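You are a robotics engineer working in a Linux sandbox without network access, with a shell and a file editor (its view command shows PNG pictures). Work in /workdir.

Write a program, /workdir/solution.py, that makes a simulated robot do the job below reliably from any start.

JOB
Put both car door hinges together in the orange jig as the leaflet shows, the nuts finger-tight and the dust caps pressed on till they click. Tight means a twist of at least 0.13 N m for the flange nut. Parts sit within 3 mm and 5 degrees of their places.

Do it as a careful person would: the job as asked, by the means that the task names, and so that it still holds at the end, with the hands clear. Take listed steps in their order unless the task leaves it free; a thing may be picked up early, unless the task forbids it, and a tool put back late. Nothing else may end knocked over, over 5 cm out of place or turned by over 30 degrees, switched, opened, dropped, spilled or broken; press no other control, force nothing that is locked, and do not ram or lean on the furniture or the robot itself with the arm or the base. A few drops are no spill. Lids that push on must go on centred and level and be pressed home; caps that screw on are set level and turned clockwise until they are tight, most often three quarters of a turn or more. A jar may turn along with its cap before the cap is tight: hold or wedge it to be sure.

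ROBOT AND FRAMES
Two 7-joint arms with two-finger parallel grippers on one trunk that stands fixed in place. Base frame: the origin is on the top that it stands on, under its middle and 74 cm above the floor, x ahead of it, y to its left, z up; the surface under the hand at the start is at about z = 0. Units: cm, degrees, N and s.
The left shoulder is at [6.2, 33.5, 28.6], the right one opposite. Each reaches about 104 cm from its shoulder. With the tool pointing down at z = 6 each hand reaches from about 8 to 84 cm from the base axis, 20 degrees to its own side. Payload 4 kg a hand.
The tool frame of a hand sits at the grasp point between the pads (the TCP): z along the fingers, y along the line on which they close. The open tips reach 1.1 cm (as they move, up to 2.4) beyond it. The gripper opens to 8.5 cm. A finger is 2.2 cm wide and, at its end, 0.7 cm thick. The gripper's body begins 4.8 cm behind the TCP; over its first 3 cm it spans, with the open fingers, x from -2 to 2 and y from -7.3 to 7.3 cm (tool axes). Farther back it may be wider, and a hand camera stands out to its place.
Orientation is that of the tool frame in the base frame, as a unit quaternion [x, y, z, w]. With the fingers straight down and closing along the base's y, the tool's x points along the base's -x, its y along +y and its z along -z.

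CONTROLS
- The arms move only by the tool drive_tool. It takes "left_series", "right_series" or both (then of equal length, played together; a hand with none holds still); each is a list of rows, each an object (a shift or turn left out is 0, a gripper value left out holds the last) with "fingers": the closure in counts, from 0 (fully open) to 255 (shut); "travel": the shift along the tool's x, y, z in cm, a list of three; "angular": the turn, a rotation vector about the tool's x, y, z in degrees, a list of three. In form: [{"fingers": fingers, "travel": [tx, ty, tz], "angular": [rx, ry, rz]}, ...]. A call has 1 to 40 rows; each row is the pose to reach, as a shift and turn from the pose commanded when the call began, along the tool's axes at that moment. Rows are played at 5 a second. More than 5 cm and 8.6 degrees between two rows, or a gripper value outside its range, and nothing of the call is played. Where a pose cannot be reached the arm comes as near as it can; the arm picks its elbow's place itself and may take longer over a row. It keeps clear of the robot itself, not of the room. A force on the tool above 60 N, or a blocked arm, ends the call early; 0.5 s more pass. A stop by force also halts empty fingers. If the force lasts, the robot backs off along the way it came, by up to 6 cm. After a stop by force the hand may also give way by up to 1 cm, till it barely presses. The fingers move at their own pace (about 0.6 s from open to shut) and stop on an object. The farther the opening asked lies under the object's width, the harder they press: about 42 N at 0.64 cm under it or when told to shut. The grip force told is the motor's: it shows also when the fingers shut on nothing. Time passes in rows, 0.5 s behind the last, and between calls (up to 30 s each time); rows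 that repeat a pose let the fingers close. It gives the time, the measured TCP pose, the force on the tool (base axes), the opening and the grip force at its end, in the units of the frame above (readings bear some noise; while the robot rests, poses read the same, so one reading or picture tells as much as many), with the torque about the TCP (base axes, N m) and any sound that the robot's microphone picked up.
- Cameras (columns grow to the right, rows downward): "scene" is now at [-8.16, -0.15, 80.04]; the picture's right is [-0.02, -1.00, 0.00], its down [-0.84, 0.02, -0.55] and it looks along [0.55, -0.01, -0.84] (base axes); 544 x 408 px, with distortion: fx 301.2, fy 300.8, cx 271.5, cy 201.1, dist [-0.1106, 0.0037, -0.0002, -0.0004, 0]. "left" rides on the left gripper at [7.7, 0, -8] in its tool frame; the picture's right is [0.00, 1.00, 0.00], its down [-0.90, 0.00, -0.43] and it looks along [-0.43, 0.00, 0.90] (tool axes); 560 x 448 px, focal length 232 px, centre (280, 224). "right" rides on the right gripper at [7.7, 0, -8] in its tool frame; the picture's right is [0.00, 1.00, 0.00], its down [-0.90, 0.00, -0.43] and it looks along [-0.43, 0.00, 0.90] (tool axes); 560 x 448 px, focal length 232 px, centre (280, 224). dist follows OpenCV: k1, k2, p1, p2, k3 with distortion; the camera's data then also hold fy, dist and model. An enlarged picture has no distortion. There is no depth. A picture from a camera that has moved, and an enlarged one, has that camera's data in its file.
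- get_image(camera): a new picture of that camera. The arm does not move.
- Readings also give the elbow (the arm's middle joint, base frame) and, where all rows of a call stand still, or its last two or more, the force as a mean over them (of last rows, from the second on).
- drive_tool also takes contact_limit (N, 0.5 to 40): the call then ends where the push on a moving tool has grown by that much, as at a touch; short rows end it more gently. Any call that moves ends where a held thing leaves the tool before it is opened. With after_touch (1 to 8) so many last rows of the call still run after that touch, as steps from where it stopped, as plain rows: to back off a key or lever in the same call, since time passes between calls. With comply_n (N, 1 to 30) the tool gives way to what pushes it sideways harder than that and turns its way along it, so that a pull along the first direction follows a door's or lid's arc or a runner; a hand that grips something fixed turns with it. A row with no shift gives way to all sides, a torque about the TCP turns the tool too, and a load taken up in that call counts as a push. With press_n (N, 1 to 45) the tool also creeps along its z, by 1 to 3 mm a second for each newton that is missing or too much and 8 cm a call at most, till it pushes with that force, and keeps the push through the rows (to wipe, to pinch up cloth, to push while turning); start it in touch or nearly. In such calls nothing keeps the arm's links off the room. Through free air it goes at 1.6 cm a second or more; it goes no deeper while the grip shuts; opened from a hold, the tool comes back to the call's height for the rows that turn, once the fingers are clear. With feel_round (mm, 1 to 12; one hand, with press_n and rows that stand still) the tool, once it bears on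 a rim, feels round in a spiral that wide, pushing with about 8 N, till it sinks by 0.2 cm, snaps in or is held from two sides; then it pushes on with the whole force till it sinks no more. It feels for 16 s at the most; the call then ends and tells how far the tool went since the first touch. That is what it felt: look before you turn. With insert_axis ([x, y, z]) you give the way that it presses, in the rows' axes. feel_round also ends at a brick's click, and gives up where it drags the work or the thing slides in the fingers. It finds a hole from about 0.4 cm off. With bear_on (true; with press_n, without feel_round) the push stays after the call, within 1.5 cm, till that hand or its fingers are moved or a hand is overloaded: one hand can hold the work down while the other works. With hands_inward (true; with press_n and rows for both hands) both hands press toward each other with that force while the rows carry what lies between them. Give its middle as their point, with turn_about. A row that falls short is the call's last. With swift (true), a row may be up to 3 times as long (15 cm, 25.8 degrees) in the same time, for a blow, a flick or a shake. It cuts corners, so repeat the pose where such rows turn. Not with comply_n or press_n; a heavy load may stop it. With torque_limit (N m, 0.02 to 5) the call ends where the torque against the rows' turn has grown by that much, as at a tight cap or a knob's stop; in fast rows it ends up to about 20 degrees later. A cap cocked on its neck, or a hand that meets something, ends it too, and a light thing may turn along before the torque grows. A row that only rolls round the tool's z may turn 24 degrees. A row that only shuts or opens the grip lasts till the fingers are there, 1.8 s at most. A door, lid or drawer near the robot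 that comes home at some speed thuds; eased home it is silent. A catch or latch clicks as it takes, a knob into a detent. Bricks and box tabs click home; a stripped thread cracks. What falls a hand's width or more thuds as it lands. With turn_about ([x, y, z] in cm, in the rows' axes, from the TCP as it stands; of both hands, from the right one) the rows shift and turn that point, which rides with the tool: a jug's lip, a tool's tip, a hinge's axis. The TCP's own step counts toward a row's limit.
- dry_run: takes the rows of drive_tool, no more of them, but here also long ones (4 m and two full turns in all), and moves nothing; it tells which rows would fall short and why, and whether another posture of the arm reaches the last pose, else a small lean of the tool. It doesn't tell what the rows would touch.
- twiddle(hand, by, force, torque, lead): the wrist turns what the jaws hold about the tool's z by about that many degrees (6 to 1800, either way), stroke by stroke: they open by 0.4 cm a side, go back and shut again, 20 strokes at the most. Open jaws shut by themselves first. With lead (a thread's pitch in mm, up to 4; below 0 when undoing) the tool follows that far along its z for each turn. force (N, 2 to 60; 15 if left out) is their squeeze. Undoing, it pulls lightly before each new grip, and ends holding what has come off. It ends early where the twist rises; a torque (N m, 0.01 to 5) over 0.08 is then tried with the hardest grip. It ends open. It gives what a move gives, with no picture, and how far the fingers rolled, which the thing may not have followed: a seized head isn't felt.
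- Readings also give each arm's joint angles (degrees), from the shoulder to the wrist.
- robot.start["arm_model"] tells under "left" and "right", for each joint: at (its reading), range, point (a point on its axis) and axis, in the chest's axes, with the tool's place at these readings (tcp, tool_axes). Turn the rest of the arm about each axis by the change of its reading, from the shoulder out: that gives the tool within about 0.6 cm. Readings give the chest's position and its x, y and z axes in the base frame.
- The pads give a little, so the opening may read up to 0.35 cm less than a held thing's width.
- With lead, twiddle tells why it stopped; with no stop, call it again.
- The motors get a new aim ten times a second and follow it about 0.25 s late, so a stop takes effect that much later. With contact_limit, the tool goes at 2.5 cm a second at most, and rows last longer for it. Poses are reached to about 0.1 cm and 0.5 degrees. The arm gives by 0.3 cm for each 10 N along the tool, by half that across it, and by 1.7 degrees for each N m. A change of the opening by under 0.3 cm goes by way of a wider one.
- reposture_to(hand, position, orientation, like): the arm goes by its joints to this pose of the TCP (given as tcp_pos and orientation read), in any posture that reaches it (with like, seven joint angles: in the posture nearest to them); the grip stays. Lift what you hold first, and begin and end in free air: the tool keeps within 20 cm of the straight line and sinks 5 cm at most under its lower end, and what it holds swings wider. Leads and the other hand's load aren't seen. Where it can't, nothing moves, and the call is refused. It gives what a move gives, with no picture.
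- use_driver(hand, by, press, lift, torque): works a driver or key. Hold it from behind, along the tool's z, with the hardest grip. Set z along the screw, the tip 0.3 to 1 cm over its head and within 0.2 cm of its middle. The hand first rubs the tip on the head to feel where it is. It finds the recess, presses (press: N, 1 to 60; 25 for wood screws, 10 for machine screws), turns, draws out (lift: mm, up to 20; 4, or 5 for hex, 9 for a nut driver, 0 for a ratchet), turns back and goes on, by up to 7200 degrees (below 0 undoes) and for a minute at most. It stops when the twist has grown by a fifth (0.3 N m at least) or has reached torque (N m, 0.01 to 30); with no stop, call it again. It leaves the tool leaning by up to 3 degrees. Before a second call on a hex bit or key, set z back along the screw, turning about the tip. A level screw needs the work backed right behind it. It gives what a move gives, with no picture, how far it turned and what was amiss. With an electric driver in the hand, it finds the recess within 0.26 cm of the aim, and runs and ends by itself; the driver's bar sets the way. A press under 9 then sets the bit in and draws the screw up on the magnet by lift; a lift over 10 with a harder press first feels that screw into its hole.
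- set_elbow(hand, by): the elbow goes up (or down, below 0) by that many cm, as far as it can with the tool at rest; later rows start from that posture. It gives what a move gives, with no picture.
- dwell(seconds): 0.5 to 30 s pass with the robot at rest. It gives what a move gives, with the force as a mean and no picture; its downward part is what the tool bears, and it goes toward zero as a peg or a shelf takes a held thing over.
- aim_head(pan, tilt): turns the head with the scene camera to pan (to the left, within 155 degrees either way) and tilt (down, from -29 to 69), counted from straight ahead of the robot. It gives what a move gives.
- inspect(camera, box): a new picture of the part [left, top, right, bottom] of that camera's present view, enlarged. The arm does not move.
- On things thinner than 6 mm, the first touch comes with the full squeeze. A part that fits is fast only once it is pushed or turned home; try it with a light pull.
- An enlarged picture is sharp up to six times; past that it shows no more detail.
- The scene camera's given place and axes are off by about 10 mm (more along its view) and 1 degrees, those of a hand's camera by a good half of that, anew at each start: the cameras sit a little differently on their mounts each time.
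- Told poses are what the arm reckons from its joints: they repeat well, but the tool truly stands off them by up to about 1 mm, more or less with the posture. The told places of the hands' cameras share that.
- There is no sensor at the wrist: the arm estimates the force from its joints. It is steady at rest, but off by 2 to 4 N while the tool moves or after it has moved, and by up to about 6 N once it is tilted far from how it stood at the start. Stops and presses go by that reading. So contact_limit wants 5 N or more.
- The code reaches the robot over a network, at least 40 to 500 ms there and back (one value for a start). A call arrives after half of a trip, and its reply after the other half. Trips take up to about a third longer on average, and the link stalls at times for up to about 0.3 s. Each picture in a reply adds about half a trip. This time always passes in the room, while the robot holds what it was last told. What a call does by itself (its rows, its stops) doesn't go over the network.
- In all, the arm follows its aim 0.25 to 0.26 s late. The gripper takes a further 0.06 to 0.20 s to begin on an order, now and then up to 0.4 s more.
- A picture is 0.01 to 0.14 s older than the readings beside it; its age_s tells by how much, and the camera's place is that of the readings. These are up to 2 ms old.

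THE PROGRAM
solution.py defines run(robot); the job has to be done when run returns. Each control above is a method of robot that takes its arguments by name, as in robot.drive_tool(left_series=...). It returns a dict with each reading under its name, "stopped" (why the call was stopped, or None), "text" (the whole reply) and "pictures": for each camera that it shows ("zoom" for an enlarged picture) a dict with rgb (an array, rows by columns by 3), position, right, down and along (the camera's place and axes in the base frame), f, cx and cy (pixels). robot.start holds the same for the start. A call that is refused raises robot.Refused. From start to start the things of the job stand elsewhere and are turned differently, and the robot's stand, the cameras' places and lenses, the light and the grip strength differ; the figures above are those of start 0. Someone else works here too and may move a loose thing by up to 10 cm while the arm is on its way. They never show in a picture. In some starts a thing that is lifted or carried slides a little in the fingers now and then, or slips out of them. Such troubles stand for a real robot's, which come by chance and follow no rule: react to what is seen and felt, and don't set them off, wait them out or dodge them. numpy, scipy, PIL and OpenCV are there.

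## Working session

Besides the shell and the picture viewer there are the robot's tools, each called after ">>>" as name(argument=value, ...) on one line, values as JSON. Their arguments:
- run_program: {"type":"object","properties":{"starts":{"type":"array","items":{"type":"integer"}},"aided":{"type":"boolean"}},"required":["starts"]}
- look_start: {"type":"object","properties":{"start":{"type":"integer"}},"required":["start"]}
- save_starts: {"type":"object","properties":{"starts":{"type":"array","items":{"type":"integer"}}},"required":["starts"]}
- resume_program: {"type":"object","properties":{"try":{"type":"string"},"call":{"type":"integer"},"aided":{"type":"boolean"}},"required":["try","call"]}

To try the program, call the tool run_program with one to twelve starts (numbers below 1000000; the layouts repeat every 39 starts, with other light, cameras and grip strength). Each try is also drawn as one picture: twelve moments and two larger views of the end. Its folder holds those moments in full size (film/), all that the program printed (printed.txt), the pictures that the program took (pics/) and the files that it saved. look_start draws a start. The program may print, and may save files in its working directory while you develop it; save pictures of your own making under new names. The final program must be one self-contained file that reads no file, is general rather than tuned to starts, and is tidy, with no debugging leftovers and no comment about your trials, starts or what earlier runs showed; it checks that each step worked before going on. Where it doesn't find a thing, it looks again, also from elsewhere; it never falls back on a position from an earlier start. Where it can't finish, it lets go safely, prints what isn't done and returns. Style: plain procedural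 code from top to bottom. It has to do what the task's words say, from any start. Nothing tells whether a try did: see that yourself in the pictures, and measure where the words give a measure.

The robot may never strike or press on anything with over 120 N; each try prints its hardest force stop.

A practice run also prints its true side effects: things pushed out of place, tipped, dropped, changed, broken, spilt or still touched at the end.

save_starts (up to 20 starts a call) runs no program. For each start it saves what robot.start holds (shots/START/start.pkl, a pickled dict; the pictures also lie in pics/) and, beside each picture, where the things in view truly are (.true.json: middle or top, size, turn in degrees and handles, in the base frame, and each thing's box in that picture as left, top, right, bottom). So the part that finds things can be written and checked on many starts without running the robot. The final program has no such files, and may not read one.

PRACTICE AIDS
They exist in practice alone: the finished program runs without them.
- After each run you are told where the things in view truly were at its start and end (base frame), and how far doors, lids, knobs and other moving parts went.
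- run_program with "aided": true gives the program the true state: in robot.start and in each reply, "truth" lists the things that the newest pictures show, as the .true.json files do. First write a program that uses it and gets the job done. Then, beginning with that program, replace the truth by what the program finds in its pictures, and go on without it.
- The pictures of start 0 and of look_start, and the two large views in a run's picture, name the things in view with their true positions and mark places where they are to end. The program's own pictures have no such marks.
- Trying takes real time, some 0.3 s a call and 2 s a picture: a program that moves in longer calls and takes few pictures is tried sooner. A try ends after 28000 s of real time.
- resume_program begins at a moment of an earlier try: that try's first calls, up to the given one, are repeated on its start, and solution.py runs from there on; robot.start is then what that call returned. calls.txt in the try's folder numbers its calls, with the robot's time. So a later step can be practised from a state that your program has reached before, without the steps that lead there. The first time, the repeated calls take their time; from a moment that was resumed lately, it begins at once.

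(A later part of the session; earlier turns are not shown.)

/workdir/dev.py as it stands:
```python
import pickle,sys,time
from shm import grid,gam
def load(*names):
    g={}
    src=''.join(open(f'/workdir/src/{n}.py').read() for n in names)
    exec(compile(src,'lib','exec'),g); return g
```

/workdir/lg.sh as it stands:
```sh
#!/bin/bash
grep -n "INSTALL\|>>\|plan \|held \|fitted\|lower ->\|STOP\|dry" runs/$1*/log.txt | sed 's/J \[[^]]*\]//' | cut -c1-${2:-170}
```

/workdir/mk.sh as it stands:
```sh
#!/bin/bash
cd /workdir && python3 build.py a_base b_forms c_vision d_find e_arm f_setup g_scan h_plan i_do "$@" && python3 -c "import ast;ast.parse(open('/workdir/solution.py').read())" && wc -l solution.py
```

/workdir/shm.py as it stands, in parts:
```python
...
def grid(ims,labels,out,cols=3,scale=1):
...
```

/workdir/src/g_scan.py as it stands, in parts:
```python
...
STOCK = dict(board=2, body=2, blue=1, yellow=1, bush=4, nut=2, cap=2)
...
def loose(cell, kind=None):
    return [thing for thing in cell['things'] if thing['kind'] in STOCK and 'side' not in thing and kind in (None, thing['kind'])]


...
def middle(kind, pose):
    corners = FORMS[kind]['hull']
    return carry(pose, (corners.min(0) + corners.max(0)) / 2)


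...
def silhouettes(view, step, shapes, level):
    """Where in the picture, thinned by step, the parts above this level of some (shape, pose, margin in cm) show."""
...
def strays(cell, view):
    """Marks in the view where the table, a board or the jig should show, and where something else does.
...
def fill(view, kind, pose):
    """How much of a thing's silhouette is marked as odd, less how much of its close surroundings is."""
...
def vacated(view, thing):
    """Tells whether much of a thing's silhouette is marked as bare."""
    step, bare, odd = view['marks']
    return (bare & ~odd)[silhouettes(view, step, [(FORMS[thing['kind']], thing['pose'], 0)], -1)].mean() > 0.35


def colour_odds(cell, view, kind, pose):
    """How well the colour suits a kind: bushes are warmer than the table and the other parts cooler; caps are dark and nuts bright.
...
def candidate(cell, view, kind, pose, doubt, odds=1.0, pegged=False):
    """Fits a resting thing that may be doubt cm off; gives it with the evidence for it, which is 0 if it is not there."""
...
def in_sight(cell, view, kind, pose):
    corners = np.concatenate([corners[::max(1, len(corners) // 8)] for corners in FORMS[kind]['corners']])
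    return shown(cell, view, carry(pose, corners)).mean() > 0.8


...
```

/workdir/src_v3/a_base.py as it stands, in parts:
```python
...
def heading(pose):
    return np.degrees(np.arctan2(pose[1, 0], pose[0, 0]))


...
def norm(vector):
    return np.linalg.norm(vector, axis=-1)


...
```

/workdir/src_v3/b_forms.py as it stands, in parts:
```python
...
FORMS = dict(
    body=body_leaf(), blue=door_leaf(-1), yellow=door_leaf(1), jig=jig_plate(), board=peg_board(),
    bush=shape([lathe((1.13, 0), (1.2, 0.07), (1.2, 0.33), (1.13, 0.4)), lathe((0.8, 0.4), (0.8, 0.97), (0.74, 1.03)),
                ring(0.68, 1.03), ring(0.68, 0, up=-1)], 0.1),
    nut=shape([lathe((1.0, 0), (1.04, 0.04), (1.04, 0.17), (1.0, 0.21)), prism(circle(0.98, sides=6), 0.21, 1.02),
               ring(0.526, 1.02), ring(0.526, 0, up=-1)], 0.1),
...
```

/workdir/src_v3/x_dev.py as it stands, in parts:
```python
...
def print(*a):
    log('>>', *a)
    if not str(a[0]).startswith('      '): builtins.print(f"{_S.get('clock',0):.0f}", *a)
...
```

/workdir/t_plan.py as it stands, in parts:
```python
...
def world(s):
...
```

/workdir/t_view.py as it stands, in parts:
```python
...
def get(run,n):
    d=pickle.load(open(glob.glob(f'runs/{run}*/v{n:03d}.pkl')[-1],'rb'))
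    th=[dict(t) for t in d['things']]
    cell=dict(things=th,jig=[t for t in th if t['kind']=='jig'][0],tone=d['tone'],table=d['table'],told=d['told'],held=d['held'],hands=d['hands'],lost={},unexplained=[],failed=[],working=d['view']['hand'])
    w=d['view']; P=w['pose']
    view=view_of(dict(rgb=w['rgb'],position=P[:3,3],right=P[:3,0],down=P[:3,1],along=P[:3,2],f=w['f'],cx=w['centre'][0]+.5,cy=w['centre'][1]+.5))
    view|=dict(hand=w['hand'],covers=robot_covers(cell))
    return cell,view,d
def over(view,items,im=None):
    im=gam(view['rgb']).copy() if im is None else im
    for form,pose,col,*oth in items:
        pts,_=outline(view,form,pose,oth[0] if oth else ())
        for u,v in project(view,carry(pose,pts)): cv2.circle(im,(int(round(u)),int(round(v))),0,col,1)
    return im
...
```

```bash
cd /workdir && export OMP_NUM_THREADS=1 OPENBLAS_NUM_THREADS=1 && cat > t_near.py <<'EOF'
from t_plan import *
for s in range(39):
    cell=world(s); out=[]
    for p in loose(cell):
        m=middle(p['kind'],p['pose'])
        d=[norm(m[:2]-q) for q in ((6,33),(6,-33),(0,0))]
        if min(d)<17: out.append(f"{p['kind']}({m[0]:.0f},{m[1]:.0f})d{min(d):.1f}")
    j=cell['jig']['pose']
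    print(s,f"jig({j[0,3]:.0f},{j[1,3]:.0f},h{heading(j):.0f})",len(loose(cell)),''.join(h[0] for h in cell['hands']),' '.join(out))
EOF
python3 t_near.py
```

```text
0 jig(55,-11,h-0) 13 r cap(12,11)d16.5
1 jig(25,-0,h-89) 14 lr bush(19,-23)d16.6 bush(16,-27)d11.7 board(20,-26)d15.5
2 jig(27,1,h-91) 14 lr body(15,19)d16.2 cap(22,-30)d16.1
3 jig(26,-4,h-90) 12 lr cap(7,-22)d10.6
4 jig(21,5,h-88) 14 lr blue(12,11)d16.1 yellow(5,-10)d11.4 nut(7,-23)d10.1 cap(11,1)d11.5
5 jig(24,-9,h-90) 14 lr blue(12,-11)d16.8 bush(15,27)d10.9 bush(17,21)d15.8 body(16,-27)d11.8 nut(19,-37)d13.7 board(18,25)d14.8
6 jig(26,-10,h91) 11 lr yellow(15,-24)d12.5 nut(16,-31)d10.6 nut(9,-8)d12.2 cap(0,17)d16.6 board(18,-43)d15.8
7 jig(25,1,h-90) 14 lr body(8,-19)d14.1 bush(23,-34)d16.9
8 jig(26,-6,h-90) 14 lr bush(19,28)d13.6 bush(17,23)d14.9 body(15,-6)d16.0 cap(10,4)d10.7 cap(22,-34)d16.5 board(21,25)d16.6
9 jig(55,11,h-180) 13 l 
10 jig(54,10,h-180) 12 l 
11 jig(27,-9,h-91) 14 lr body(8,-10)d12.8 bush(17,-34)d11.3 bush(19,-40)d14.2 board(21,-36)d14.9
12 jig(24,-1,h-90) 14 lr body(12,6)d13.1 bush(20,-29)d14.7
13 jig(24,10,h-90) 13 lr blue(15,21)d15.0 bush(18,39)d13.7 body(12,-9)d15.3 board(20,42)d16.9
14 jig(25,8,h-90) 14 lr blue(19,34)d13.0 body(19,-25)d15.4
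15 jig(26,-11,h-90) 14 lr body(4,-14)d14.1 cap(15,29)d10.3
16 jig(26,-11,h-91) 14 lr body(11,-19)d14.9 bush(21,-39)d16.7
17 jig(24,-0,h-89) 14 lr bush(21,-27)d16.1 bush(23,-32)d16.9
18 jig(26,0,h-89) 14 lr bush(20,-31)d14.6 bush(22,-37)d16.2 cap(23,32)d16.9 nut(17,2)d16.8
19 jig(27,12,h-91) 13 lr body(18,28)d13.0 bush(19,-27)d14.6
20 jig(25,-10,h-90) 14 lr nut(18,-26)d14.2
21 jig(27,5,h-89) 13 lr bush(17,40)d13.2 bush(19,35)d13.4 cap(12,-7)d14.2 board(21,38)d15.8
22 jig(25,-6,h-90) 14 lr nut(12,27)d8.5
23 jig(27,-6,h-90) 14 lr body(16,-21)d15.1 yellow(13,-9)d16.2 nut(14,-28)d9.2
24 jig(26,-5,h-90) 14 lr body(11,-1)d11.1 nut(13,24)d12.0
25 jig(24,-5,h-90) 14 lr nut(16,21)d15.8
26 jig(18,-9,h-91) 12 lr body(10,-18)d15.6 bush(20,-42)d16.6 cap(17,-20)d16.9
27 jig(25,1,h-91) 14 lr blue(17,36)d11.6 bush(19,25)d15.0 body(16,-36)d10.1 nut(11,-25)d9.7
28 jig(26,-0,h-90) 14 lr body(9,22)d11.0 bush(21,36)d14.9 bush(20,30)d14.5 nut(12,-21)d12.9
29 jig(26,0,h-91) 14 lr body(18,22)d16.4 bush(16,-27)d11.9 bush(17,-32)d10.7 nut(14,36)d8.9 board(19,-29)d13.7
30 jig(26,-2,h-90) 14 lr body(14,1)d14.3 bush(21,-30)d15.0 bush(18,-35)d12.7 board(22,-34)d16.1
31 jig(25,-6,h-90) 14 lr yellow(15,-6)d16.5
32 jig(26,-11,h-90) 13 lr cap(15,25)d11.9
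33 jig(24,-0,h-90) 14 lr bush(17,36)d10.9 bush(17,30)d11.1 nut(12,0)d12.0 board(19,33)d13.4
34 jig(58,-11,h-1) 13 r 
35 jig(25,6,h-90) 14 lr body(10,18)d15.6 bush(20,29)d14.9 bush(20,-24)d16.8 bush(17,-28)d11.8 nut(20,-32)d14.5 board(20,-27)d15.5
36 jig(21,6,h-90) 14 lr blue(12,4)d13.0 bush(21,37)d15.2
37 jig(19,-2,h-91) 13 lr body(3,14)d13.9 bush(16,34)d9.8 bush(18,29)d12.9 nut(15,2)d14.8 cap(12,12)d16.6 nut(8,-20)d13.5
38 jig(22,-0,h-89) 14 lr blue(10,-8)d12.6 bush(21,36)d15.4 bush(16,-27)d11.3 bush(15,-32)d9.4 board(18,-30)d12.6
```

```bash
cd /workdir && ./lg.sh 025_start261 190 | head -40; grep -n "VIEW\|scan" runs/025_start261/log.txt | cut -c1-200 | sed -n '5,40p'
```

```text
33: 113  76.5 INSTALL body -1 call 37
34: 114  76.5   plan body [37.47, -3.18, 0.0] h-48 l0 right cost 4.0 w0.58 g1.48 tilt 0/0 True
40: 149  84.5   plan body [37.47, -3.2, 0.0] h-49 l0 right cost 2.5 w0.58 g1.48 tilt 0/0 True
43: 157  95.6   lower -> -0.02 [0.03, 0.0]
46: 166  99.5 drive r 10  [33.05, 5.39, 10.13] F [0.0, 0.0, 0.0] g 0.0  STOP stopped in row 7 (right hand): the held thing left the tool 
47: 166  99.5 >> Trying anew: stopped in row 7 (right hand): the held thing left the tool; the commanded pose is now the measured one.
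52: 175 103.5   fitted body None
56: 185 106.5   plan body [36.11, 1.26, 0.0] h-10 l0 right cost 3.7 w0.58 g1.48 tilt 0/0 True
62: 198 112.2   plan body [36.04, 1.22, 0.0] h-10 l0 right cost 3.0 w0.58 g1.48 tilt 0/0 True
68: 209 116.3   plan body [36.07, 1.22, 0.0] h-10 l0 right cost 3.0 w0.58 g1.48 tilt 0/0 True
74: 217 119.8   plan body [36.06, 1.21, 0.0] h-10 l0 right cost 2.9 w0.58 g1.48 tilt 0/0 True
77: 222 127.0   lower -> 0.01 [0.01, 0.0]
82: 233 133.1   held  [0.11, 0.0, 0.02] [-0.0, -0.0, -0.0] trim 0.04
86: 241 137.7   lower -> 0.16 [0.0, 0.06]
91: 246 141.6   fitted body [-0.08, 0.07, 0.04] lean 0.4 s 0.73
92: 246 141.6 INSTALL body 1 call 84
93: 247 141.6   plan body [15.29, -35.31, -0.0] h-100 l0 right cost 12.4 w6.32 g7.22 tilt 30/30 False
99: 264 147.3 >> Trying anew: the body is not where it was.
104: 274 158.0   plan body [15.19, -35.4, -0.0] h-100 l0 right cost 12.4 w6.32 g7.22 tilt 30/30 False
110: 291 164.1 >> Trying anew: the body is not where it was.
115: 302 174.7   plan body [15.23, -35.39, 0.0] h-99 l0 right cost 12.4 w6.32 g7.22 tilt 30/30 False
121: 322 181.0 >> Trying anew: the body is not where it was.
126: 332 192.0   plan body [15.2, -35.38, -0.0] h-99 l0 right cost 12.4 w6.32 g7.22 tilt 30/30 False
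132: 346 197.5 >> Trying anew: the body is not where it was.
137: 357 206.7   plan body [15.2, -35.36, -0.0] h-100 l0 right cost 12.4 w6.32 g7.22 tilt 30/30 False
143: 374 212.7 >> Trying anew: the body is not where it was.
148: 386 222.9   plan body [15.23, -35.38, -0.0] h-99 l0 right cost 12.4 w6.32 g7.22 tilt 30/30 False
154: 402 229.1 >> Trying anew: the body is not where it was.
159: 417 238.9   plan body [15.2, -35.4, -0.0] h-99 l0 right cost 12.4 w6.32 g7.22 tilt 30/30 False
165: 433 245.1 >> Trying anew: the body is not where it was.
170: 445 255.0   plan body [15.19, -35.4, -0.0] h-99 l0 right cost 12.4 w6.32 g7.22 tilt 30/30 False
176: 461 260.9 >> Trying anew: the body is not where it was.
181: 472 270.4   plan body [15.2, -35.4, -0.0] h-99 l0 right cost 12.4 w6.32 g7.22 tilt 30/30 False
187: 485 276.2 >> Trying anew: the body is not where it was.
192: 496 286.2   plan body [15.21, -35.39, -0.0] h-99 l0 right cost 12.4 w6.32 g7.22 tilt 30/30 False
198: 510 291.8 >> Trying anew: the body is not where it was.
203: 520 301.9   plan body [15.19, -35.38, 0.0] h-99 l0 right cost 12.4 w6.32 g7.22 tilt 30/30 False
209: 534 307.4 >> Trying anew: the body is not where it was.
214: 549 317.3   plan body [15.21, -35.4, -0.0] h-99 l0 right cost 12.4 w6.32 g7.22 tilt 30/30 False
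220: 563 322.7 >> Trying anew: the body is not where it was.
15:  66  51.0 VIEW 4 call 25 calibrate right 37
17:  73  55.5 VIEW 5 call 28 calibrate right 37
18:  75  55.5   scan: body0.71 cap0.69 odd [[21.0, 19.0, 0.0]]
19:  76  55.5   scan: body0.65 cap0.72 odd [[21.0, 19.0, 0.0], [24.0, 17.0, -0.0]]
20:  77  55.5   scan: body0.67 cap0.71 odd [[20.0, 20.0, 0.0]]
21:  78  55.5   scan: body0.69 cap0.61 odd [[20.0, 20.0, 0.0], [21.0, 18.0, 0.0], [29.0, -21.0, -0.0]]
22:  79  55.5   scan: body0.64 cap0.61 odd [[20.0, 20.0, 0.0], [21.0, 18.0, 0.0], [29.0, -21.0, -0.0]]
23:  80  55.5   scan: body0.72 cap0.61 odd [[29.0, -21.0, -0.0], [21.0, 20.0, 0.0]]
25:  90  64.4 VIEW 6 call 31 search right 60
26:  95  64.4   scan: body0.70 board0.76 bush0.64 bush0.72 board0.69 bush0.70 cap0.80 nut0.56 odd []
28: 100  69.9 VIEW 7 call 34 search right 60
29: 105  69.9   scan: body0.70 board0.69 bush0.70 cap0.80 nut0.56 board0.83 bush0.67 bush0.79 blue0.62 cap0.89 nut0.71 odd []
31: 111  76.5 VIEW 8 call 37 search right 60
32: 113  76.5   scan: body0.70 cap0.80 nut0.56 board0.83 bush0.67 bush0.79 blue0.62 cap0.89 nut0.71 board0.86 bush0.72 bush0.74 yellow0.61 body0.68 odd []
36: 121  84.5 VIEW 9 call 40 look_again right 60
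37: 140  84.5   scan: nut0.56 board0.83 bush0.67 bush0.79 blue0.62 cap0.89 nut0.71 board0.86 bush0.74 yellow0.61 body0.68 body0.68 bush0.51 cap0.68 odd []
38: 144  84.5 VIEW 10 call 41 look_again right 18
39: 149  84.5   scan: nut0.56 board0.83 bush0.67 bush0.79 blue0.62 cap0.89 nut0.71 board0.86 bush0.74 yellow0.61 body0.68 bush0.51 cap0.68 body0.57 odd []
51: 174 103.5 VIEW 11 call 53 confirm right 14
54: 181 106.5 VIEW 12 call 56 search right 60
55: 185 106.5   scan: nut0.56 blue0.62 cap0.89 nut0.71 board0.86 bush0.74 yellow0.61 body0.68 bush0.51 board0.71 bush0.68 bush0.77 body0.74 cap0.62 odd []
58: 193 112.2 VIEW 13 call 59 look_again right 60
59: 195 112.2   scan: nut0.56 blue0.62 cap0.89 nut0.71 board0.86 bush0.74 yellow0.61 body0.68 bush0.51 board0.71 bush0.68 bush0.77 body0.67 cap0.85 odd []
60: 198 112.2 VIEW 14 call 60 look_again right 18
61: 198 112.2   scan: nut0.56 blue0.62 cap0.89 nut0.71 board0.86 bush0.74 yellow0.61 body0.68 bush0.51 board0.71 bush0.68 bush0.77 cap0.85 body0.61 odd []
64: 202 116.3 VIEW 15 call 63 look_again right 60
65: 204 116.3   scan: nut0.56 blue0.62 cap0.89 nut0.71 board0.86 bush0.74 yellow0.61 body0.68 bush0.51 board0.71 bush0.68 bush0.77 cap0.85 body0.70 odd []
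66: 206 116.3 VIEW 16 call 64 look_again right 18
67: 208 116.3   scan: nut0.56 blue0.62 cap0.89 nut0.71 board0.86 bush0.74 yellow0.61 body0.68 bush0.51 board0.71 bush0.68 bush0.77 cap0.85 body0.61 odd []
70: 212 119.8 VIEW 17 call 67 look_again right 60
71: 214 119.8   scan: nut0.56 blue0.62 cap0.89 nut0.71 board0.86 bush0.74 yellow0.61 body0.68 bush0.51 board0.71 bush0.68 bush0.77 cap0.85 body0.71 odd []
72: 216 119.8 VIEW 18 call 68 look_again right 18
73: 217 119.8   scan: nut0.56 blue0.62 cap0.89 nut0.71 board0.86 bush0.74 yellow0.61 body0.68 bush0.51 board0.71 bush0.68 bush0.77 cap0.85 body0.63 odd []
81: 233 133.1 VIEW 19 call 76 insert right 14
90: 245 141.6 VIEW 20 call 84 confirm right 14
95: 255 147.3 VIEW 21 call 87 look_again right 60
```

```bash
cd /workdir && export OMP_NUM_THREADS=1 OPENBLAS_NUM_THREADS=1 && cat > t_cov.py <<'EOF'
from t_view import *
ims=[];lab=[]
for a in sys.argv[1:]:
    run,n=a.split(':'); cell,view,d=get(run,int(n))
    im=gam(view['rgb']).copy()
    for form,pose,sw in view['covers']:
        m=silhouettes(view|dict(warmth=view['warmth']),1,[(form,pose,0)],-1)
        cs=cv2.findContours(m.astype(np.uint8),cv2.RETR_LIST,cv2.CHAIN_APPROX_NONE)[0]; cv2.drawContours(im,cs,-1,(0,255,0),1)
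    im=over(view|dict(covers=[]),[(FORMS[t['kind']],t['pose'],(255,0,255)) for t in cell['things'] if t['kind'] in STOCK],im)
    ims.append(im); lab.append(a+' '+d['caller'])
    print(a,d['told']['left_joint angles'],d['told']['right_joint angles'],view['pose'][:3,3].round(1))
grid(ims,lab,'/tmp/m.png',2 if len(ims)<5 else 3,1)
EOF
python3 t_cov.py 025_start261:21 025_start261:22 025_start261:23 025_start261:8
```

```text
025_start261:21 [-16.8, 2.7, -25.0, 62.7, 1.5, 69.7, -0.8] [35.7, 35.4, 66.6, 136.8, -23.0, 60.4, 42.1] [ 28.4 -37.9  14.7]
025_start261:22 [-16.8, 2.7, -25.0, 62.7, 1.5, 69.7, -0.8] [35.7, 35.4, 66.6, 136.8, -23.0, 60.4, 42.1] [ 28.4 -37.9  14.7]
025_start261:23 [-16.8, 2.7, -25.0, 62.8, 1.5, 69.7, -0.8] [104.4, 35.0, 160.0, 115.5, -11.5, 97.6, 57.5] [ 26.7 -35.3  43.9]
025_start261:8 [-16.9, 2.7, -25.1, 62.7, 1.5, 69.7, -0.8] [55.0, -22.4, 19.2, 115.5, 22.1, 84.1, -69.1] [ 32.3 -34.8  44.9]
```

View /tmp/m.png

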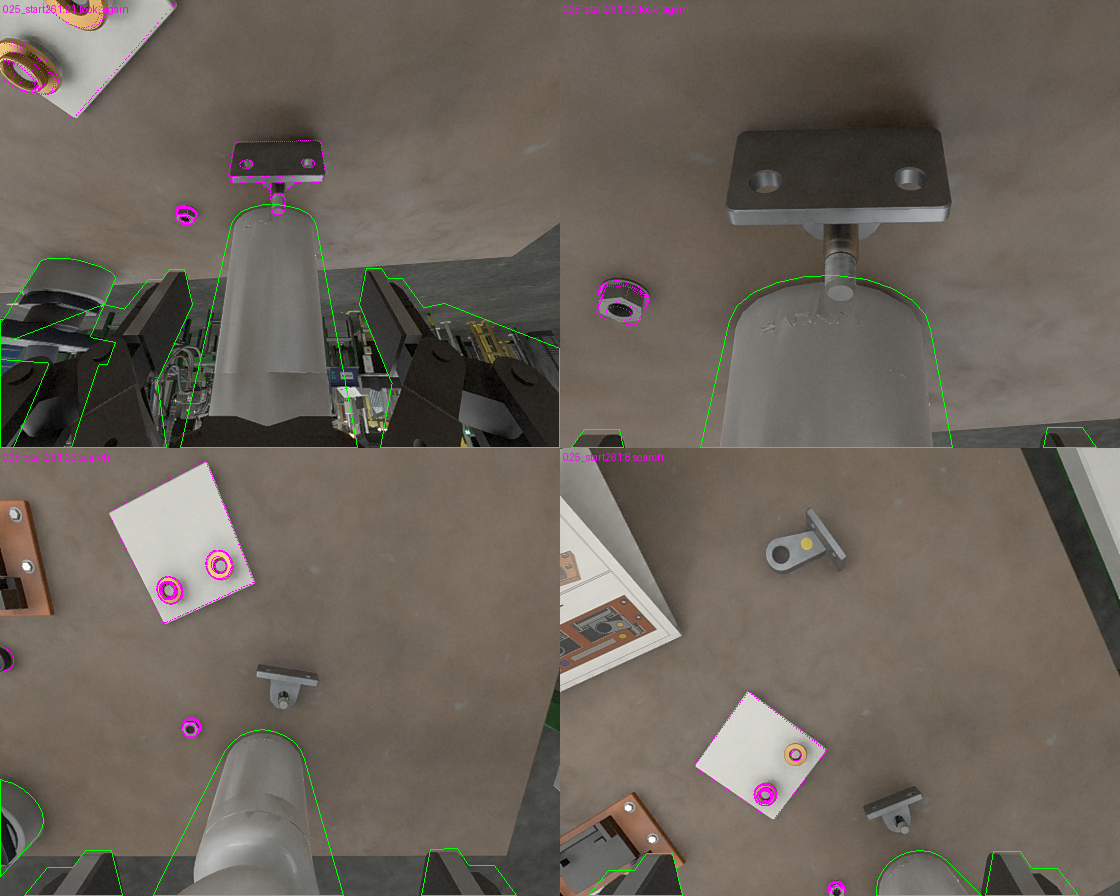

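```bash
cd /workdir && export OMP_NUM_THREADS=1 OPENBLAS_NUM_THREADS=1 && cat > t_c.py <<'EOF'
from t_view import *
cell,view,d=get('025_start261',21)
b=[t for t in loose(cell,'body')][0]
for n in (21,22):
    cell,view,d=get('025_start261',n)
    cell['things']=[t for t in cell['things'] if t['kind']!='body' or 'side' in t]
    strays(cell,view)
    c=candidate(cell,view,'body',b['pose'],0.4)
    print(c['share'],c['evidence'],fill(view,'body',c['pose']),colour_odds(cell,view,'body',c['pose']),in_sight(cell,view,'body',c['pose']),vacated(view,b))
EOF
python3 t_c.py; ./lg.sh 025_start263 200 | head -70
```

```text
0.6093476144546378 0.0 0.3176727068598819 1.0 True True
0.5159489093712957 0.0 0.23927345537757438 1.0 True True
37: 171  89.1 INSTALL body -1 call 41
38: 176  89.1   plan cap [27.95, 11.16, 1.02] h-0 l0 right cost 6.6 w2.49 g3.39 tilt 10/10 False
39: 179  89.1    dry right hand would fall short: row 13, 14, 15, 16, 17, 18, 19 (row 13: joint 1 at its end (1 is at the shoulder); short by 2.4 cm and 2.0 degrees; another posture of the arm reaches
47: 201 106.7   plan cap [27.86, 11.15, 1.02] h-0 l0 right cost 6.0 w2.49 g3.39 tilt 10/10 False
50: 208 116.4   lower -> 0.02 [0.04, -0.02]
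55: 218 125.0   lower -> 0.08 [-0.02, 0.04]
58: 220 127.0   plan body [19.76, -4.92, -0.0] h98 l0 right cost 5.5 w0.58 g1.48 tilt 0/0 True
64: 229 129.7   plan body [19.68, -4.97, 0.0] h98 l0 right cost 5.8 w0.58 g1.48 tilt 0/0 True
67: 233 137.6   lower -> -0.0 [0.06, 0.03]
70: 241 143.0 drive r 24  [21.61, -0.51, 11.1] F [0.0, 0.0, 3.0] g 0.0  STOP stopped in row 12 (right hand): the held thing left the tool 
71: 241 143.0 >> Trying anew: stopped in row 12 (right hand): the held thing left the tool; the commanded pose is now the measured one.
76: 248 150.5   fitted body None
92: 288 176.3   plan body [24.75, 2.29, 1.02] h130 l0 right cost 4.6 w0.58 g1.48 tilt 0/0 True
98: 299 184.0 >> Trying anew: the body is not where it was.
120: 353 223.8   plan body [18.32, 22.55, -0.0] h174 l0 right cost 3.7 w0.58 g1.48 tilt 0/0 True
126: 366 229.7   plan body [18.38, 22.65, -0.0] h174 l0 right cost 3.1 w0.58 g1.48 tilt 0/0 True
129: 371 237.8   lower -> -0.0 [-0.03, -0.06]
134: 389 244.8   held  [0.02, -0.0, 0.02] [0.0, 0.0, 0.1] trim 0.07
138: 397 249.8   lower -> 0.14 [0.02, 0.05]
143: 403 253.8   fitted body [-0.06, 0.09, 0.01] lean 0.0 s 0.70
144: 403 253.8 INSTALL body 1 call 135
150: 423 258.8 >> Trying anew: the body is not where it was.
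201: 547 362.0 >> Trying anew: the body is not where it was.
245: 650 446.6 >> Trying anew: the body is not where it was.
296: 754 548.5 >> Trying anew: the right arm fell short.
352: 886 657.5 >> Trying anew: the body is not where it was.
377: 950 706.2 >> Trying anew: the body is not where it was.
436:1103 830.0 >> Trying anew: no body was found.
496:1259 957.1 >> Trying anew: no body was found.
511:1301 980.9   plan cap [17.5, 4.06, -0.0] h0 l0 right cost 5.4 w2.49 g3.39 tilt 0/0 False
517:1313 992.3   plan cap [17.47, 4.08, -0.0] h0 l0 right cost 5.3 w2.49 g3.39 tilt 0/0 False
520:1319 1000.5   lower -> 0.02 [-0.01, -0.05]
525:1329 1009.2   lower -> 0.01 [0.02, -0.01]
533:1345 1017.7 >> Trying anew: there is no way to grasp the body.
539:1357 1025.5 >> Trying anew: there is no way to grasp the body.
545:1370 1032.4 >> Trying anew: there is no way to grasp the body.
551:1383 1040.6 >> Trying anew: there is no way to grasp the body.
552:1383 1040.6 >> Stopped: the body could not be fitted. Not done: right body leaf, left lower bush, right lower bush, left door leaf, right door leaf, left upper bush, right upper bush, left flange 
```

```bash
cd /workdir && export OMP_NUM_THREADS=1 OPENBLAS_NUM_THREADS=1 && grep -n "VIEW\|scan" runs/025_start263/log.txt | sed -n '22,70p' | sed 's/board0\...//g; s/bush0\...//g; s/  */ /g' | cut -c1-150
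```

```text
44: 196 106.7 scan: nut0.62 blue0.65 nut0.56 cap0.85 yellow0.62 body0.61 body0.63 cap0.77 odd [[29.0, 20.0, 0.0]]
45: 198 106.7 VIEW 11 call 49 look_again right 18
46: 199 106.7 scan: nut0.62 blue0.65 nut0.56 cap0.85 yellow0.62 body0.61 body0.63 cap0.78 odd [[29.0, 20.0, 0.0]]
60: 224 129.7 VIEW 12 call 62 look_again right 60
61: 226 129.7 scan: blue0.65 nut0.56 cap0.85 yellow0.62 body0.63 body0.63 cap0.82 nut0.59 odd [[29.0, 20.0, 0.0]]
62: 228 129.7 VIEW 13 call 63 look_again right 18
63: 229 129.7 scan: blue0.65 nut0.56 cap0.85 yellow0.62 body0.63 cap0.82 nut0.59 body0.50 odd [[29.0, 20.0, 0.0]]
75: 248 150.5 VIEW 14 call 75 confirm right 14
78: 253 154.4 VIEW 15 call 78 search right 60
79: 256 154.4 scan: blue0.65 nut0.56 cap0.85 yellow0.62 body0.63 cap0.88 nut0.64 odd [[24.0, 2.0, 0.0]]
81: 260 159.1 VIEW 16 call 81 search right 26
82: 262 159.1 scan: blue0.65 nut0.56 cap0.85 yellow0.62 body0.63 nut0.64 cap0.88 odd [[24.0, 2.0, 0.0], [23.0, 3.0, 0.0], [27.0, 2.0, 0.0]]
84: 267 163.5 VIEW 17 call 84 search right 26
85: 270 163.5 scan: blue0.65 nut0.56 cap0.85 yellow0.62 body0.63 nut0.64 cap0.76 odd [[21.0, 1.0, -0.0], [24.0, -0.0, -0.0], [3.0, -7.0, 0.0]]
87: 278 172.4 VIEW 18 call 87 search right 26
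88: 278 172.4 scan: blue0.65 nut0.56 cap0.85 yellow0.62 body0.63 nut0.64 cap0.76 odd [[21.0, 1.0, -0.0], [24.0, -0.0, -0.0]]
90: 282 176.3 VIEW 19 call 90 search right 60
91: 287 176.3 scan: blue0.65 nut0.56 cap0.85 yellow0.62 body0.66 body0.39 cap0.84 nut0.55 odd []
94: 294 184.0 VIEW 20 call 93 look_again right 60
95: 295 184.0 scan: blue0.65 nut0.56 cap0.85 yellow0.62 body0.65 nut0.66 cap0.80 body0.39 odd [[23.0, 3.0, 0.0]]
96: 297 184.0 VIEW 21 call 94 look_again right 18
97: 299 184.0 scan: blue0.65 nut0.56 cap0.85 yellow0.62 body0.65 nut0.66 cap0.75 body0.39 odd [[24.0, 3.0, -0.0], [22.0, 3.0, 0.0]]
100: 303 190.2 VIEW 22 call 97 search right 60
101: 306 190.2 scan: blue0.65 nut0.56 cap0.85 yellow0.62 body0.70 cap0.87 nut0.70 nut0.43 odd [[24.0, 2.0, 0.0]]
103: 311 195.0 VIEW 23 call 100 search right 26
104: 314 195.0 scan: blue0.65 nut0.56 cap0.85 yellow0.62 body0.70 nut0.70 cap0.87 odd [[24.0, 2.0, 0.0], [27.0, 2.0, 0.0]]
106: 318 200.1 VIEW 24 call 103 search right 26
107: 321 200.1 scan: blue0.65 nut0.56 cap0.85 yellow0.62 body0.70 nut0.70 cap0.75 odd [[21.0, 1.0, 0.0], [24.0, -0.0, 0.0]]
109: 326 206.0 VIEW 25 call 106 search right 60
110: 327 206.0 scan: nut0.56 cap0.85 yellow0.62 nut0.70 cap0.75 blue0.58 body0.66 odd [[21.0, 1.0, 0.0], [24.0, -0.0, 0.0]]
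112: 331 210.7 VIEW 26 call 109 search right 60
113: 332 210.7 scan: nut0.56 yellow0.62 cap0.75 blue0.58 body0.66 cap0.84 nut0.56 odd []
115: 338 217.2 VIEW 27 call 112 search right 60
116: 342 217.2 scan: nut0.56 yellow0.62 blue0.58 cap0.84 body0.67 nut0.39 nut0.48 cap0.84 nut0.55 odd [[24.0, 1.0, 0.0], [27.0, -3.0, 0.0]]
118: 348 223.8 VIEW 28 call 115 search right 26
119: 352 223.8 scan: nut0.56 yellow0.62 blue0.58 cap0.84 body0.67 nut0.55 body0.47 cap0.73 odd []
122: 360 229.7 VIEW 29 call 118 look_again right 60
123: 363 229.7 scan: yellow0.62 blue0.58 cap0.84 nut0.55 body0.76 cap0.78 nut0.52 body0.47 odd [[23.0, -1.0, 0.0]]
124: 366 229.7 VIEW 30 call 119 look_again right 18
125: 366 229.7 scan: yellow0.62 blue0.58 cap0.84 nut0.55 cap0.78 nut0.52 body0.47 body0.66 odd [[23.0, -1.0, 0.0]]
133: 388 244.8 VIEW 31 call 127 insert right 14
142: 403 253.8 VIEW 32 call 135 confirm right 14
146: 414 258.8 VIEW 33 call 138 look_again right 60
147: 417 258.8 scan: yellow0.62 blue0.58 cap0.84 nut0.52 cap0.84 nut0.67 body0.47 odd [[36.0, -26.0, 0.0], [23.0, 2.0, -0.0]]
148: 420 258.8 VIEW 34 call 139 look_again right 18
149: 423 258.8 scan: yellow0.62 blue0.58 cap0.84 nut0.52 nut0.67 cap0.84 body0.47 odd [[36.0, -26.0, 0.0], [24.0, 2.0, 0.0], [22.0, 2.0, 0.0]]
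152: 427 266.2 VIEW 35 call 142 search right 60
153: 429 266.2 scan: yellow0.62 cap0.84 nut0.52 blue0.56 cap0.84 nut0.64 odd [[36.0, -26.0, 0.0], [24.0, 2.0, 0.0]]
155: 434 270.8 VIEW 36 call 145 search right 26
```

```bash
cd /workdir && export OMP_NUM_THREADS=1 OPENBLAS_NUM_THREADS=1 && python3 t_view.py n 025_start263:15 025_start263:16 025_start263:17 025_start263:21 025_start263:23 025_start263:28
```

```text
(no output)
```

View /tmp/m.png

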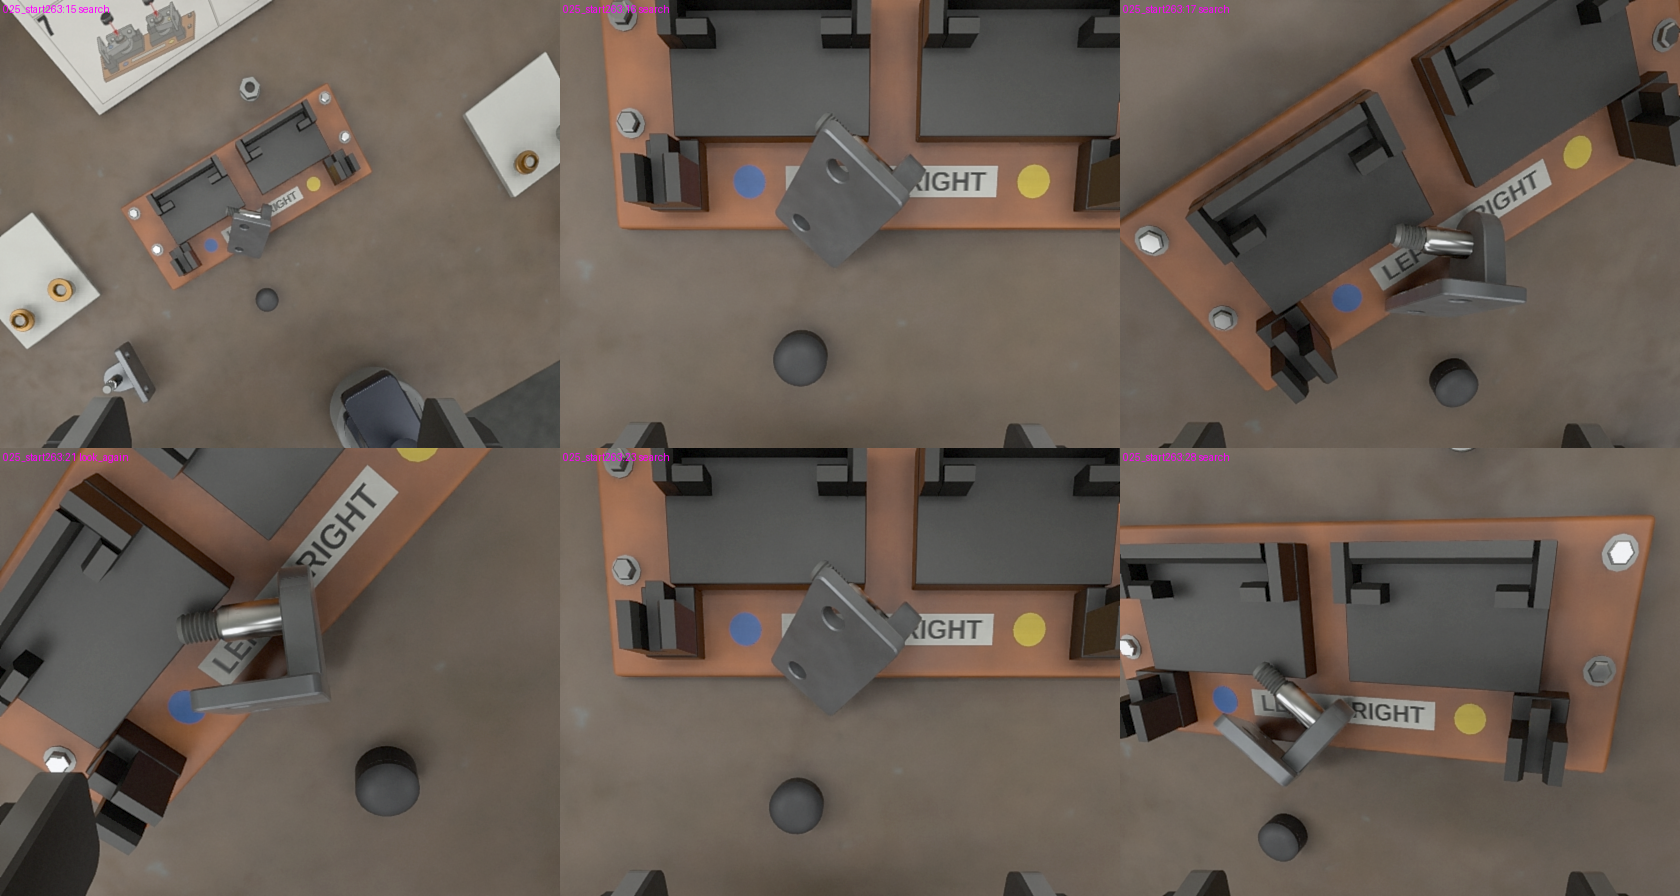

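```bash
cd /workdir && for d in runs/02[0-5]*; do grep -H -B0 "left the tool\|has left\|not where" $d/log.txt 2>/dev/null | grep -v "Trying anew: stopped" | head -3 | while read l; do n=$(echo "$l" | sed 's/.*log.txt: *\([0-9]*\).*/\1/'); k=$(awk -v n=$n '$1<=n && /INSTALL/{s=$4" "$5} END{print s}' $d/log.txt); echo "$(basename $d) $k $(echo "$l" | sed 's/.*log.txt://; s/J \[[^]]*\]//' | cut -c1-130)"; done; done; grep -h "held " runs/02[45]*/log.txt | awk '{gsub(/[][,]/,""); if ($4!="NOFIT" && ($6>0.1 || $6<-0.1 || $8>3 || $8<-3)) print; else if ($4=="NOFIT") print}' | head -30
```

```text
020_start134 bush 1  867 677.9 >> Trying anew: the bush is not where it was.
024_start204 yellow 1  327 267.2 drive l 27  [39.51, -3.0, 9.04] F [1.0, 0.0, 1.0] g 0.0  STOP stopped in row 2 (left hand): the held thing left the too
025_start244 body 1  263 172.4 drive l 16  [55.59, 21.42, 8.7] F [-2.0, -2.0, -1.0] g 0.0  STOP stopped in row 1 (left hand): the held thing left the 
025_start246 cap -1 1285 803.4 drive r 9  [30.47, 4.52, 11.37] F [-1.0, 1.0, 0.0] g 0.0  STOP stopped in row 7 (right hand): the held thing left the t
025_start248 cap -1 1255 871.0 drive l 9  [29.52, 15.26, 11.62] F [-1.0, -1.0, -1.0] g 0.0  STOP stopped in row 8 (left hand): the held thing left the
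025_start261 body -1  166  99.5 drive r 10  [33.05, 5.39, 10.13] F [0.0, 0.0, 0.0] g 0.0  STOP stopped in row 7 (right hand): the held thing left the t
025_start261  --
025_start261 body 1  264 147.3 >> Trying anew: the body is not where it was.
025_start263 body -1  241 143.0 drive r 24  [21.61, -0.51, 11.1] F [0.0, 0.0, 3.0] g 0.0  STOP stopped in row 12 (right hand): the held thing left the 
025_start263  --
025_start263 body -1  299 184.0 >> Trying anew: the body is not where it was.
025_start271 nut 1  983 698.5 >> Trying anew: the nut is not where it was.
1181 819.5   held  -0.19 0.0 0.07 -0.0 6.0 -0.0 trim -0.03
 327 267.2 drive l 27  39.51 -3.0 9.04 F 1.0 0.0 1.0 g 0.0 J 53 38 9 95 -8 47 -113 STOP stopped in row 2 (left hand): the held thing left the tool 
 327 267.2 >> Trying anew: stopped in row 2 (left hand): the held thing left the tool; the commanded pose is now the measured one.
 513 334.1   held  -0.03 -0.0 0.21 0.1 -0.2 0.1 trim -0.02
 263 172.4 drive l 16  55.59 21.42 8.7 F -2.0 -2.0 -1.0 g 0.0 J 10 41 -5 91 4 49 74 STOP stopped in row 1 (left hand): the held thing left the tool 
 263 172.4 >> Trying anew: stopped in row 1 (left hand): the held thing left the tool; the commanded pose is now the measured one.
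 322 213.3   held NOFIT 0.0 0.0 0.0 0.0 0.0 0.0 trim 0.0
1471 954.1   held  -0.1 0.0 0.22 -0.0 0.0 0.0 trim 0.04
 350 221.8   held  0.27 -0.0 0.22 -0.0 0.0 -0.1 trim -0.13
1285 803.4 drive r 9  30.47 4.52 11.37 F -1.0 1.0 0.0 g 0.0 J 56 32 -1 102 0 46 -1 STOP stopped in row 7 (right hand): the held thing left the tool 
1285 803.4 >> Trying anew: stopped in row 7 (right hand): the held thing left the tool; the commanded pose is now the measured one.
1255 871.0 drive l 9  29.52 15.26 11.62 F -1.0 -1.0 -1.0 g 0.0 J 41 17 5 130 -2 34 -80 STOP stopped in row 8 (left hand): the held thing left the tool 
1255 871.0 >> Trying anew: stopped in row 8 (left hand): the held thing left the tool; the commanded pose is now the measured one.
 318 227.0   held  0.07 0.01 0.22 0.0 -0.1 -0.2 trim -0.02
 924 647.9 >> Trying anew: no grasp of the nut held up to a second look.
 941 647.9 >> Trying anew: no grasp of the nut held up to a second look.
 958 647.9 >> Trying anew: no grasp of the nut held up to a second look.
 977 647.9 >> Trying anew: no grasp of the nut held up to a second look.
 998 647.9 >> Trying anew: no grasp of the nut held up to a second look.
1017 647.9 >> Trying anew: no grasp of the nut held up to a second look.
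1038 647.9 >> Trying anew: no grasp of the nut held up to a second look.
1056 647.9 >> Trying anew: no grasp of the nut held up to a second look.
1075 647.9 >> Trying anew: no grasp of the nut held up to a second look.
1098 647.9 >> Trying anew: no grasp of the nut held up to a second look.
1122 647.9 >> Trying anew: no grasp of the nut held up to a second look.
1146 647.9 >> Trying anew: no grasp of the nut held up to a second look.
 166  99.5 drive r 10  33.05 5.39 10.13 F 0.0 0.0 0.0 g 0.0 J 68 36 21 99 -17 48 60 STOP stopped in row 7 (right hand): the held thing left the tool 
 166  99.5 >> Trying anew: stopped in row 7 (right hand): the held thing left the tool; the commanded pose is now the measured one.
 497 345.3   held  -0.14 -0.0 0.22 -0.0 -0.1 -0.2 trim -0.03
 241 143.0 drive r 24  21.61 -0.51 11.1 F 0.0 0.0 3.0 g 0.0 J 56 24 -10 119 7 37 -41 STOP stopped in row 12 (right hand): the held thing left the tool 
```

```bash
cd /workdir && sed -n '/INSTALL cap -1/,/INSTALL cap 1/p' runs/025_start246/log.txt | sed 's/J \[[^]]*\]//' | grep -v "^ *[0-9]* *[0-9.]* drive" | cut -c1-170 | head -70
```

```text
1154 717.8 INSTALL cap -1 call 254
1155 717.8   plan cap [32.3, 11.97, 1.55] h-0 l0 right cost 0.5 w2.49 g3.39 tilt 0/0 True
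1158 721.1 VIEW 49 call 257 look_again right 60
1159 721.1   scan: cap0.81 board0.63 board0.64 cap0.50 odd [[5.0, -41.0, 0.0]]
1161 721.1 VIEW 50 call 258 look_again right 18
1161 721.1   scan: cap0.81 board0.63 board0.64 cap0.50 odd [[5.0, -41.0, 0.0]]
1161 721.1   plan cap [32.9, 11.58, 1.55] h0 l0 right cost 0.3 w2.49 g3.39 tilt 0/0 True
1165 728.1   lower -> -0.04 [0.0, 0.05]
1172 732.5 VIEW 51 call 266 insert right 9
1172 732.5   held  [0.14, 0.0, 0.02] [-0.0, 0.0, 0.0] trim 0.02
1173 732.5   pin [-0.04, 0.01] 0.3
1179 736.3   lower -> 1.1 [0.02, 0.03]
1185 738.9   lower -> 1.05 [-0.05, -0.02]
1190 741.3   lower -> 1.06 [-0.01, 0.01]
1195 743.8   lower -> 1.08 [0.03, 0.05]
1200 746.4   lower -> 1.06 [-0.04, 0.01]
1207 749.2 VIEW 52 call 281 insert right 9
1207 749.2   held  [0.02, -0.0, -0.0] [0.0, -0.0, -0.0] trim 0.06
1207 749.2   pin [0.03, 0.03] 0.1
1213 753.1   lower -> 1.06 [0.04, 0.07]
1219 755.8   lower -> 1.0 [-0.0, -0.07]
1224 758.4   lower -> 0.97 [0.02, -0.0]
1228 760.9   lower -> 0.99 [-0.06, 0.07]
1232 763.3   lower -> 0.98 [0.01, -0.0]
1238 766.1 VIEW 53 call 296 insert right 9
1238 766.1   held  [0.03, 0.0, 0.0] [-0.0, -0.0, 0.0] trim -0.03
1239 766.1   pin [0.02, 0.03] 0.1
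1243 770.1   lower -> 0.96 [-0.04, 0.0]
1246 772.6   lower -> 0.95 [0.03, 0.04]
1249 775.3   lower -> 0.93 [0.01, 0.06]
1252 777.8   lower -> 0.95 [0.01, -0.08]
1257 780.5   lower -> 0.96 [-0.1, -0.07]
1258 781.8 >> Trying anew: the cap does not go in.
1265 788.8   lower -> 0.61 [-0.02, 0.04]
1267 791.2   plan cap [41.47, 0.03, 0.0] h0 l0 right cost 0.2 w2.49 g3.39 tilt 0/0 True
1270 792.7 VIEW 54 call 317 look_again right 60
1271 792.7   scan: cap0.81 board0.63 board0.64 cap0.74 odd [[5.0, -41.0, 0.0]]
1272 792.7 VIEW 55 call 318 look_again right 18
1273 792.7   scan: cap0.81 board0.63 board0.64 cap0.72 odd [[5.0, -41.0, 0.0]]
1273 792.7   plan cap [41.02, -0.21, -0.0] h-0 l0 right cost 0.3 w2.49 g3.39 tilt 0/0 True
1279 799.4   lower -> -0.0 [0.04, 0.01]
1285 803.4 >> Trying anew: stopped in row 7 (right hand): the held thing left the tool; the commanded pose is now the measured one.
1291 807.9 VIEW 56 call 330 confirm right 14
1291 807.9   pin [0.01, 0.07] -0.0
1291 807.9   fitted cap None
1295 811.1 VIEW 57 call 333 search right 60
1296 811.1   scan: cap0.81 board0.63 board0.64 cap0.81 odd [[5.0, -41.0, 0.0]]
1296 811.1   plan cap [45.32, 4.46, -0.0] h0 l0 right cost 0.7 w2.49 g3.39 tilt 0/0 True
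1300 815.0 VIEW 58 call 336 look_again right 60
1303 815.0   scan: cap0.81 board0.63 board0.64 cap0.72 odd [[5.0, -41.0, 0.0]]
1306 815.0 VIEW 59 call 337 look_again right 18
1306 815.0   scan: cap0.81 board0.63 board0.64 cap0.71 odd [[5.0, -41.0, 0.0]]
1306 815.0   plan cap [45.17, 4.45, -0.0] h-0 l0 right cost 0.3 w2.49 g3.39 tilt 0/0 True
1311 823.6   lower -> 0.04 [0.04, 0.0]
1320 827.8 VIEW 60 call 345 insert right 9
1320 827.8   held  [0.02, 0.0, 0.02] [-0.0, 0.0, 0.0] trim -0.04
1320 827.8   pin [0.02, -0.05] 0.5
1326 832.5   lower -> 0.01 [0.01, -0.0]
1337 839.1 VIEW 61 call 354 confirm right 14
1337 839.1   pin [-0.08, -0.05] -0.0
1337 839.1 INSTALL cap 1 call 354
```

```bash
cd /workdir && export OMP_NUM_THREADS=1 OPENBLAS_NUM_THREADS=1 && python3 t_view.py o 025_start246:49 025_start246:50 025_start246:51 025_start246:52; grep -n "cap" runs/025_start246/log.txt | grep plan | head -3; cat mkexp.py; cat src/x_exp.py
```

```text
313:1155 717.8   plan cap [32.3, 11.97, 1.55] h-0 l0 right cost 0.5 w2.49 g3.39 tilt 0/0 True
319:1161 721.1   plan cap [32.9, 11.58, 1.55] h0 l0 right cost 0.3 w2.49 g3.39 tilt 0/0 True
395:1267 791.2   plan cap [41.47, 0.03, 0.0] h0 l0 right cost 0.2 w2.49 g3.39 tilt 0/0 True
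# mkexp.py state.pkl body.py : dev build whose run() starts from a saved cell and then runs body (has cell, robot)
import sys,pickle,base64,zlib,subprocess
st=pickle.load(open(sys.argv[1],'rb'))
for t in st['things']:
    t.pop('built',None); t.pop('columns',None)
st.pop('told')
blob=base64.b85encode(zlib.compress(pickle.dumps(st))).decode()
body=''.join('    '+l for l in open(sys.argv[2]))
open('/workdir/src/x_exp.py','w').write(f'''

import pickle, base64, zlib
def run(robot):
    cell = dict(clicked=False) | pickle.loads(zlib.decompress(base64.b85decode({blob!r}))) | dict(robot=robot, told=robot.start)
    cell['aim'] = {{hand: tool(cell, hand)[:3, 3] for hand in HANDS}}
{body}
''')
subprocess.run(['/workdir/mk.sh','x_exp','x_dev'])


def run(robot):
    cell = new_cell(robot)
    for view in set_up(cell):
        scan(cell, view)
    search(cell, STOCK, cell['jig']['pose'][:3, 3], 45)
    part = min((b for b in loose(cell, 'bush') if lean(b['pose']) > 90), key=lambda b: norm(b['pose'][:3, 3] - cell['jig']['pose'][:3, 3]))
    for want in (0, 180, 0, 180):
        goal = seat(cell, 1, STEPS[1 if want == 0 else 3][2])
        for k in range(3):
            try:
                job = pick_up(cell, part, goal)
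                print('picked', job['shut'], 'release lean', round(lean(job['place'] @ job['hold'])))
                set_down(cell, job['place'])
                part = cell['things'][-1]
                point = middle('bush', part['pose'])
                part, _ = look_again(cell, aim_at(cell, point, 20, [job['hand']]), part)
                print('want', want, 'got', round(lean(part['pose'])), 'moved', round(norm(middle('bush', part['pose']) - point), 1),
                      [(t['centre'], t['tilt']) for t in _S.get('truth', []) if 'bush' in t['name'] and norm(t['centre'] - point) < 5])
                if abs(lean(part['pose']) - want) < 5:
                    break
            except RuntimeError as mishap:
                print('mishap', mishap)
                recover(cell)
                if missing(cell, 'bush'):
                    search(cell, ['bush'], cell['lost']['bush'], 12)
                part = min(loose(cell, 'bush'), key=lambda b: norm(b['pose'][:3, 3] - part['pose'][:3, 3]) + 20 * (b['pose'][2, 3] > 1.3))
        else:
            break
    park(cell, cell['working'])
```

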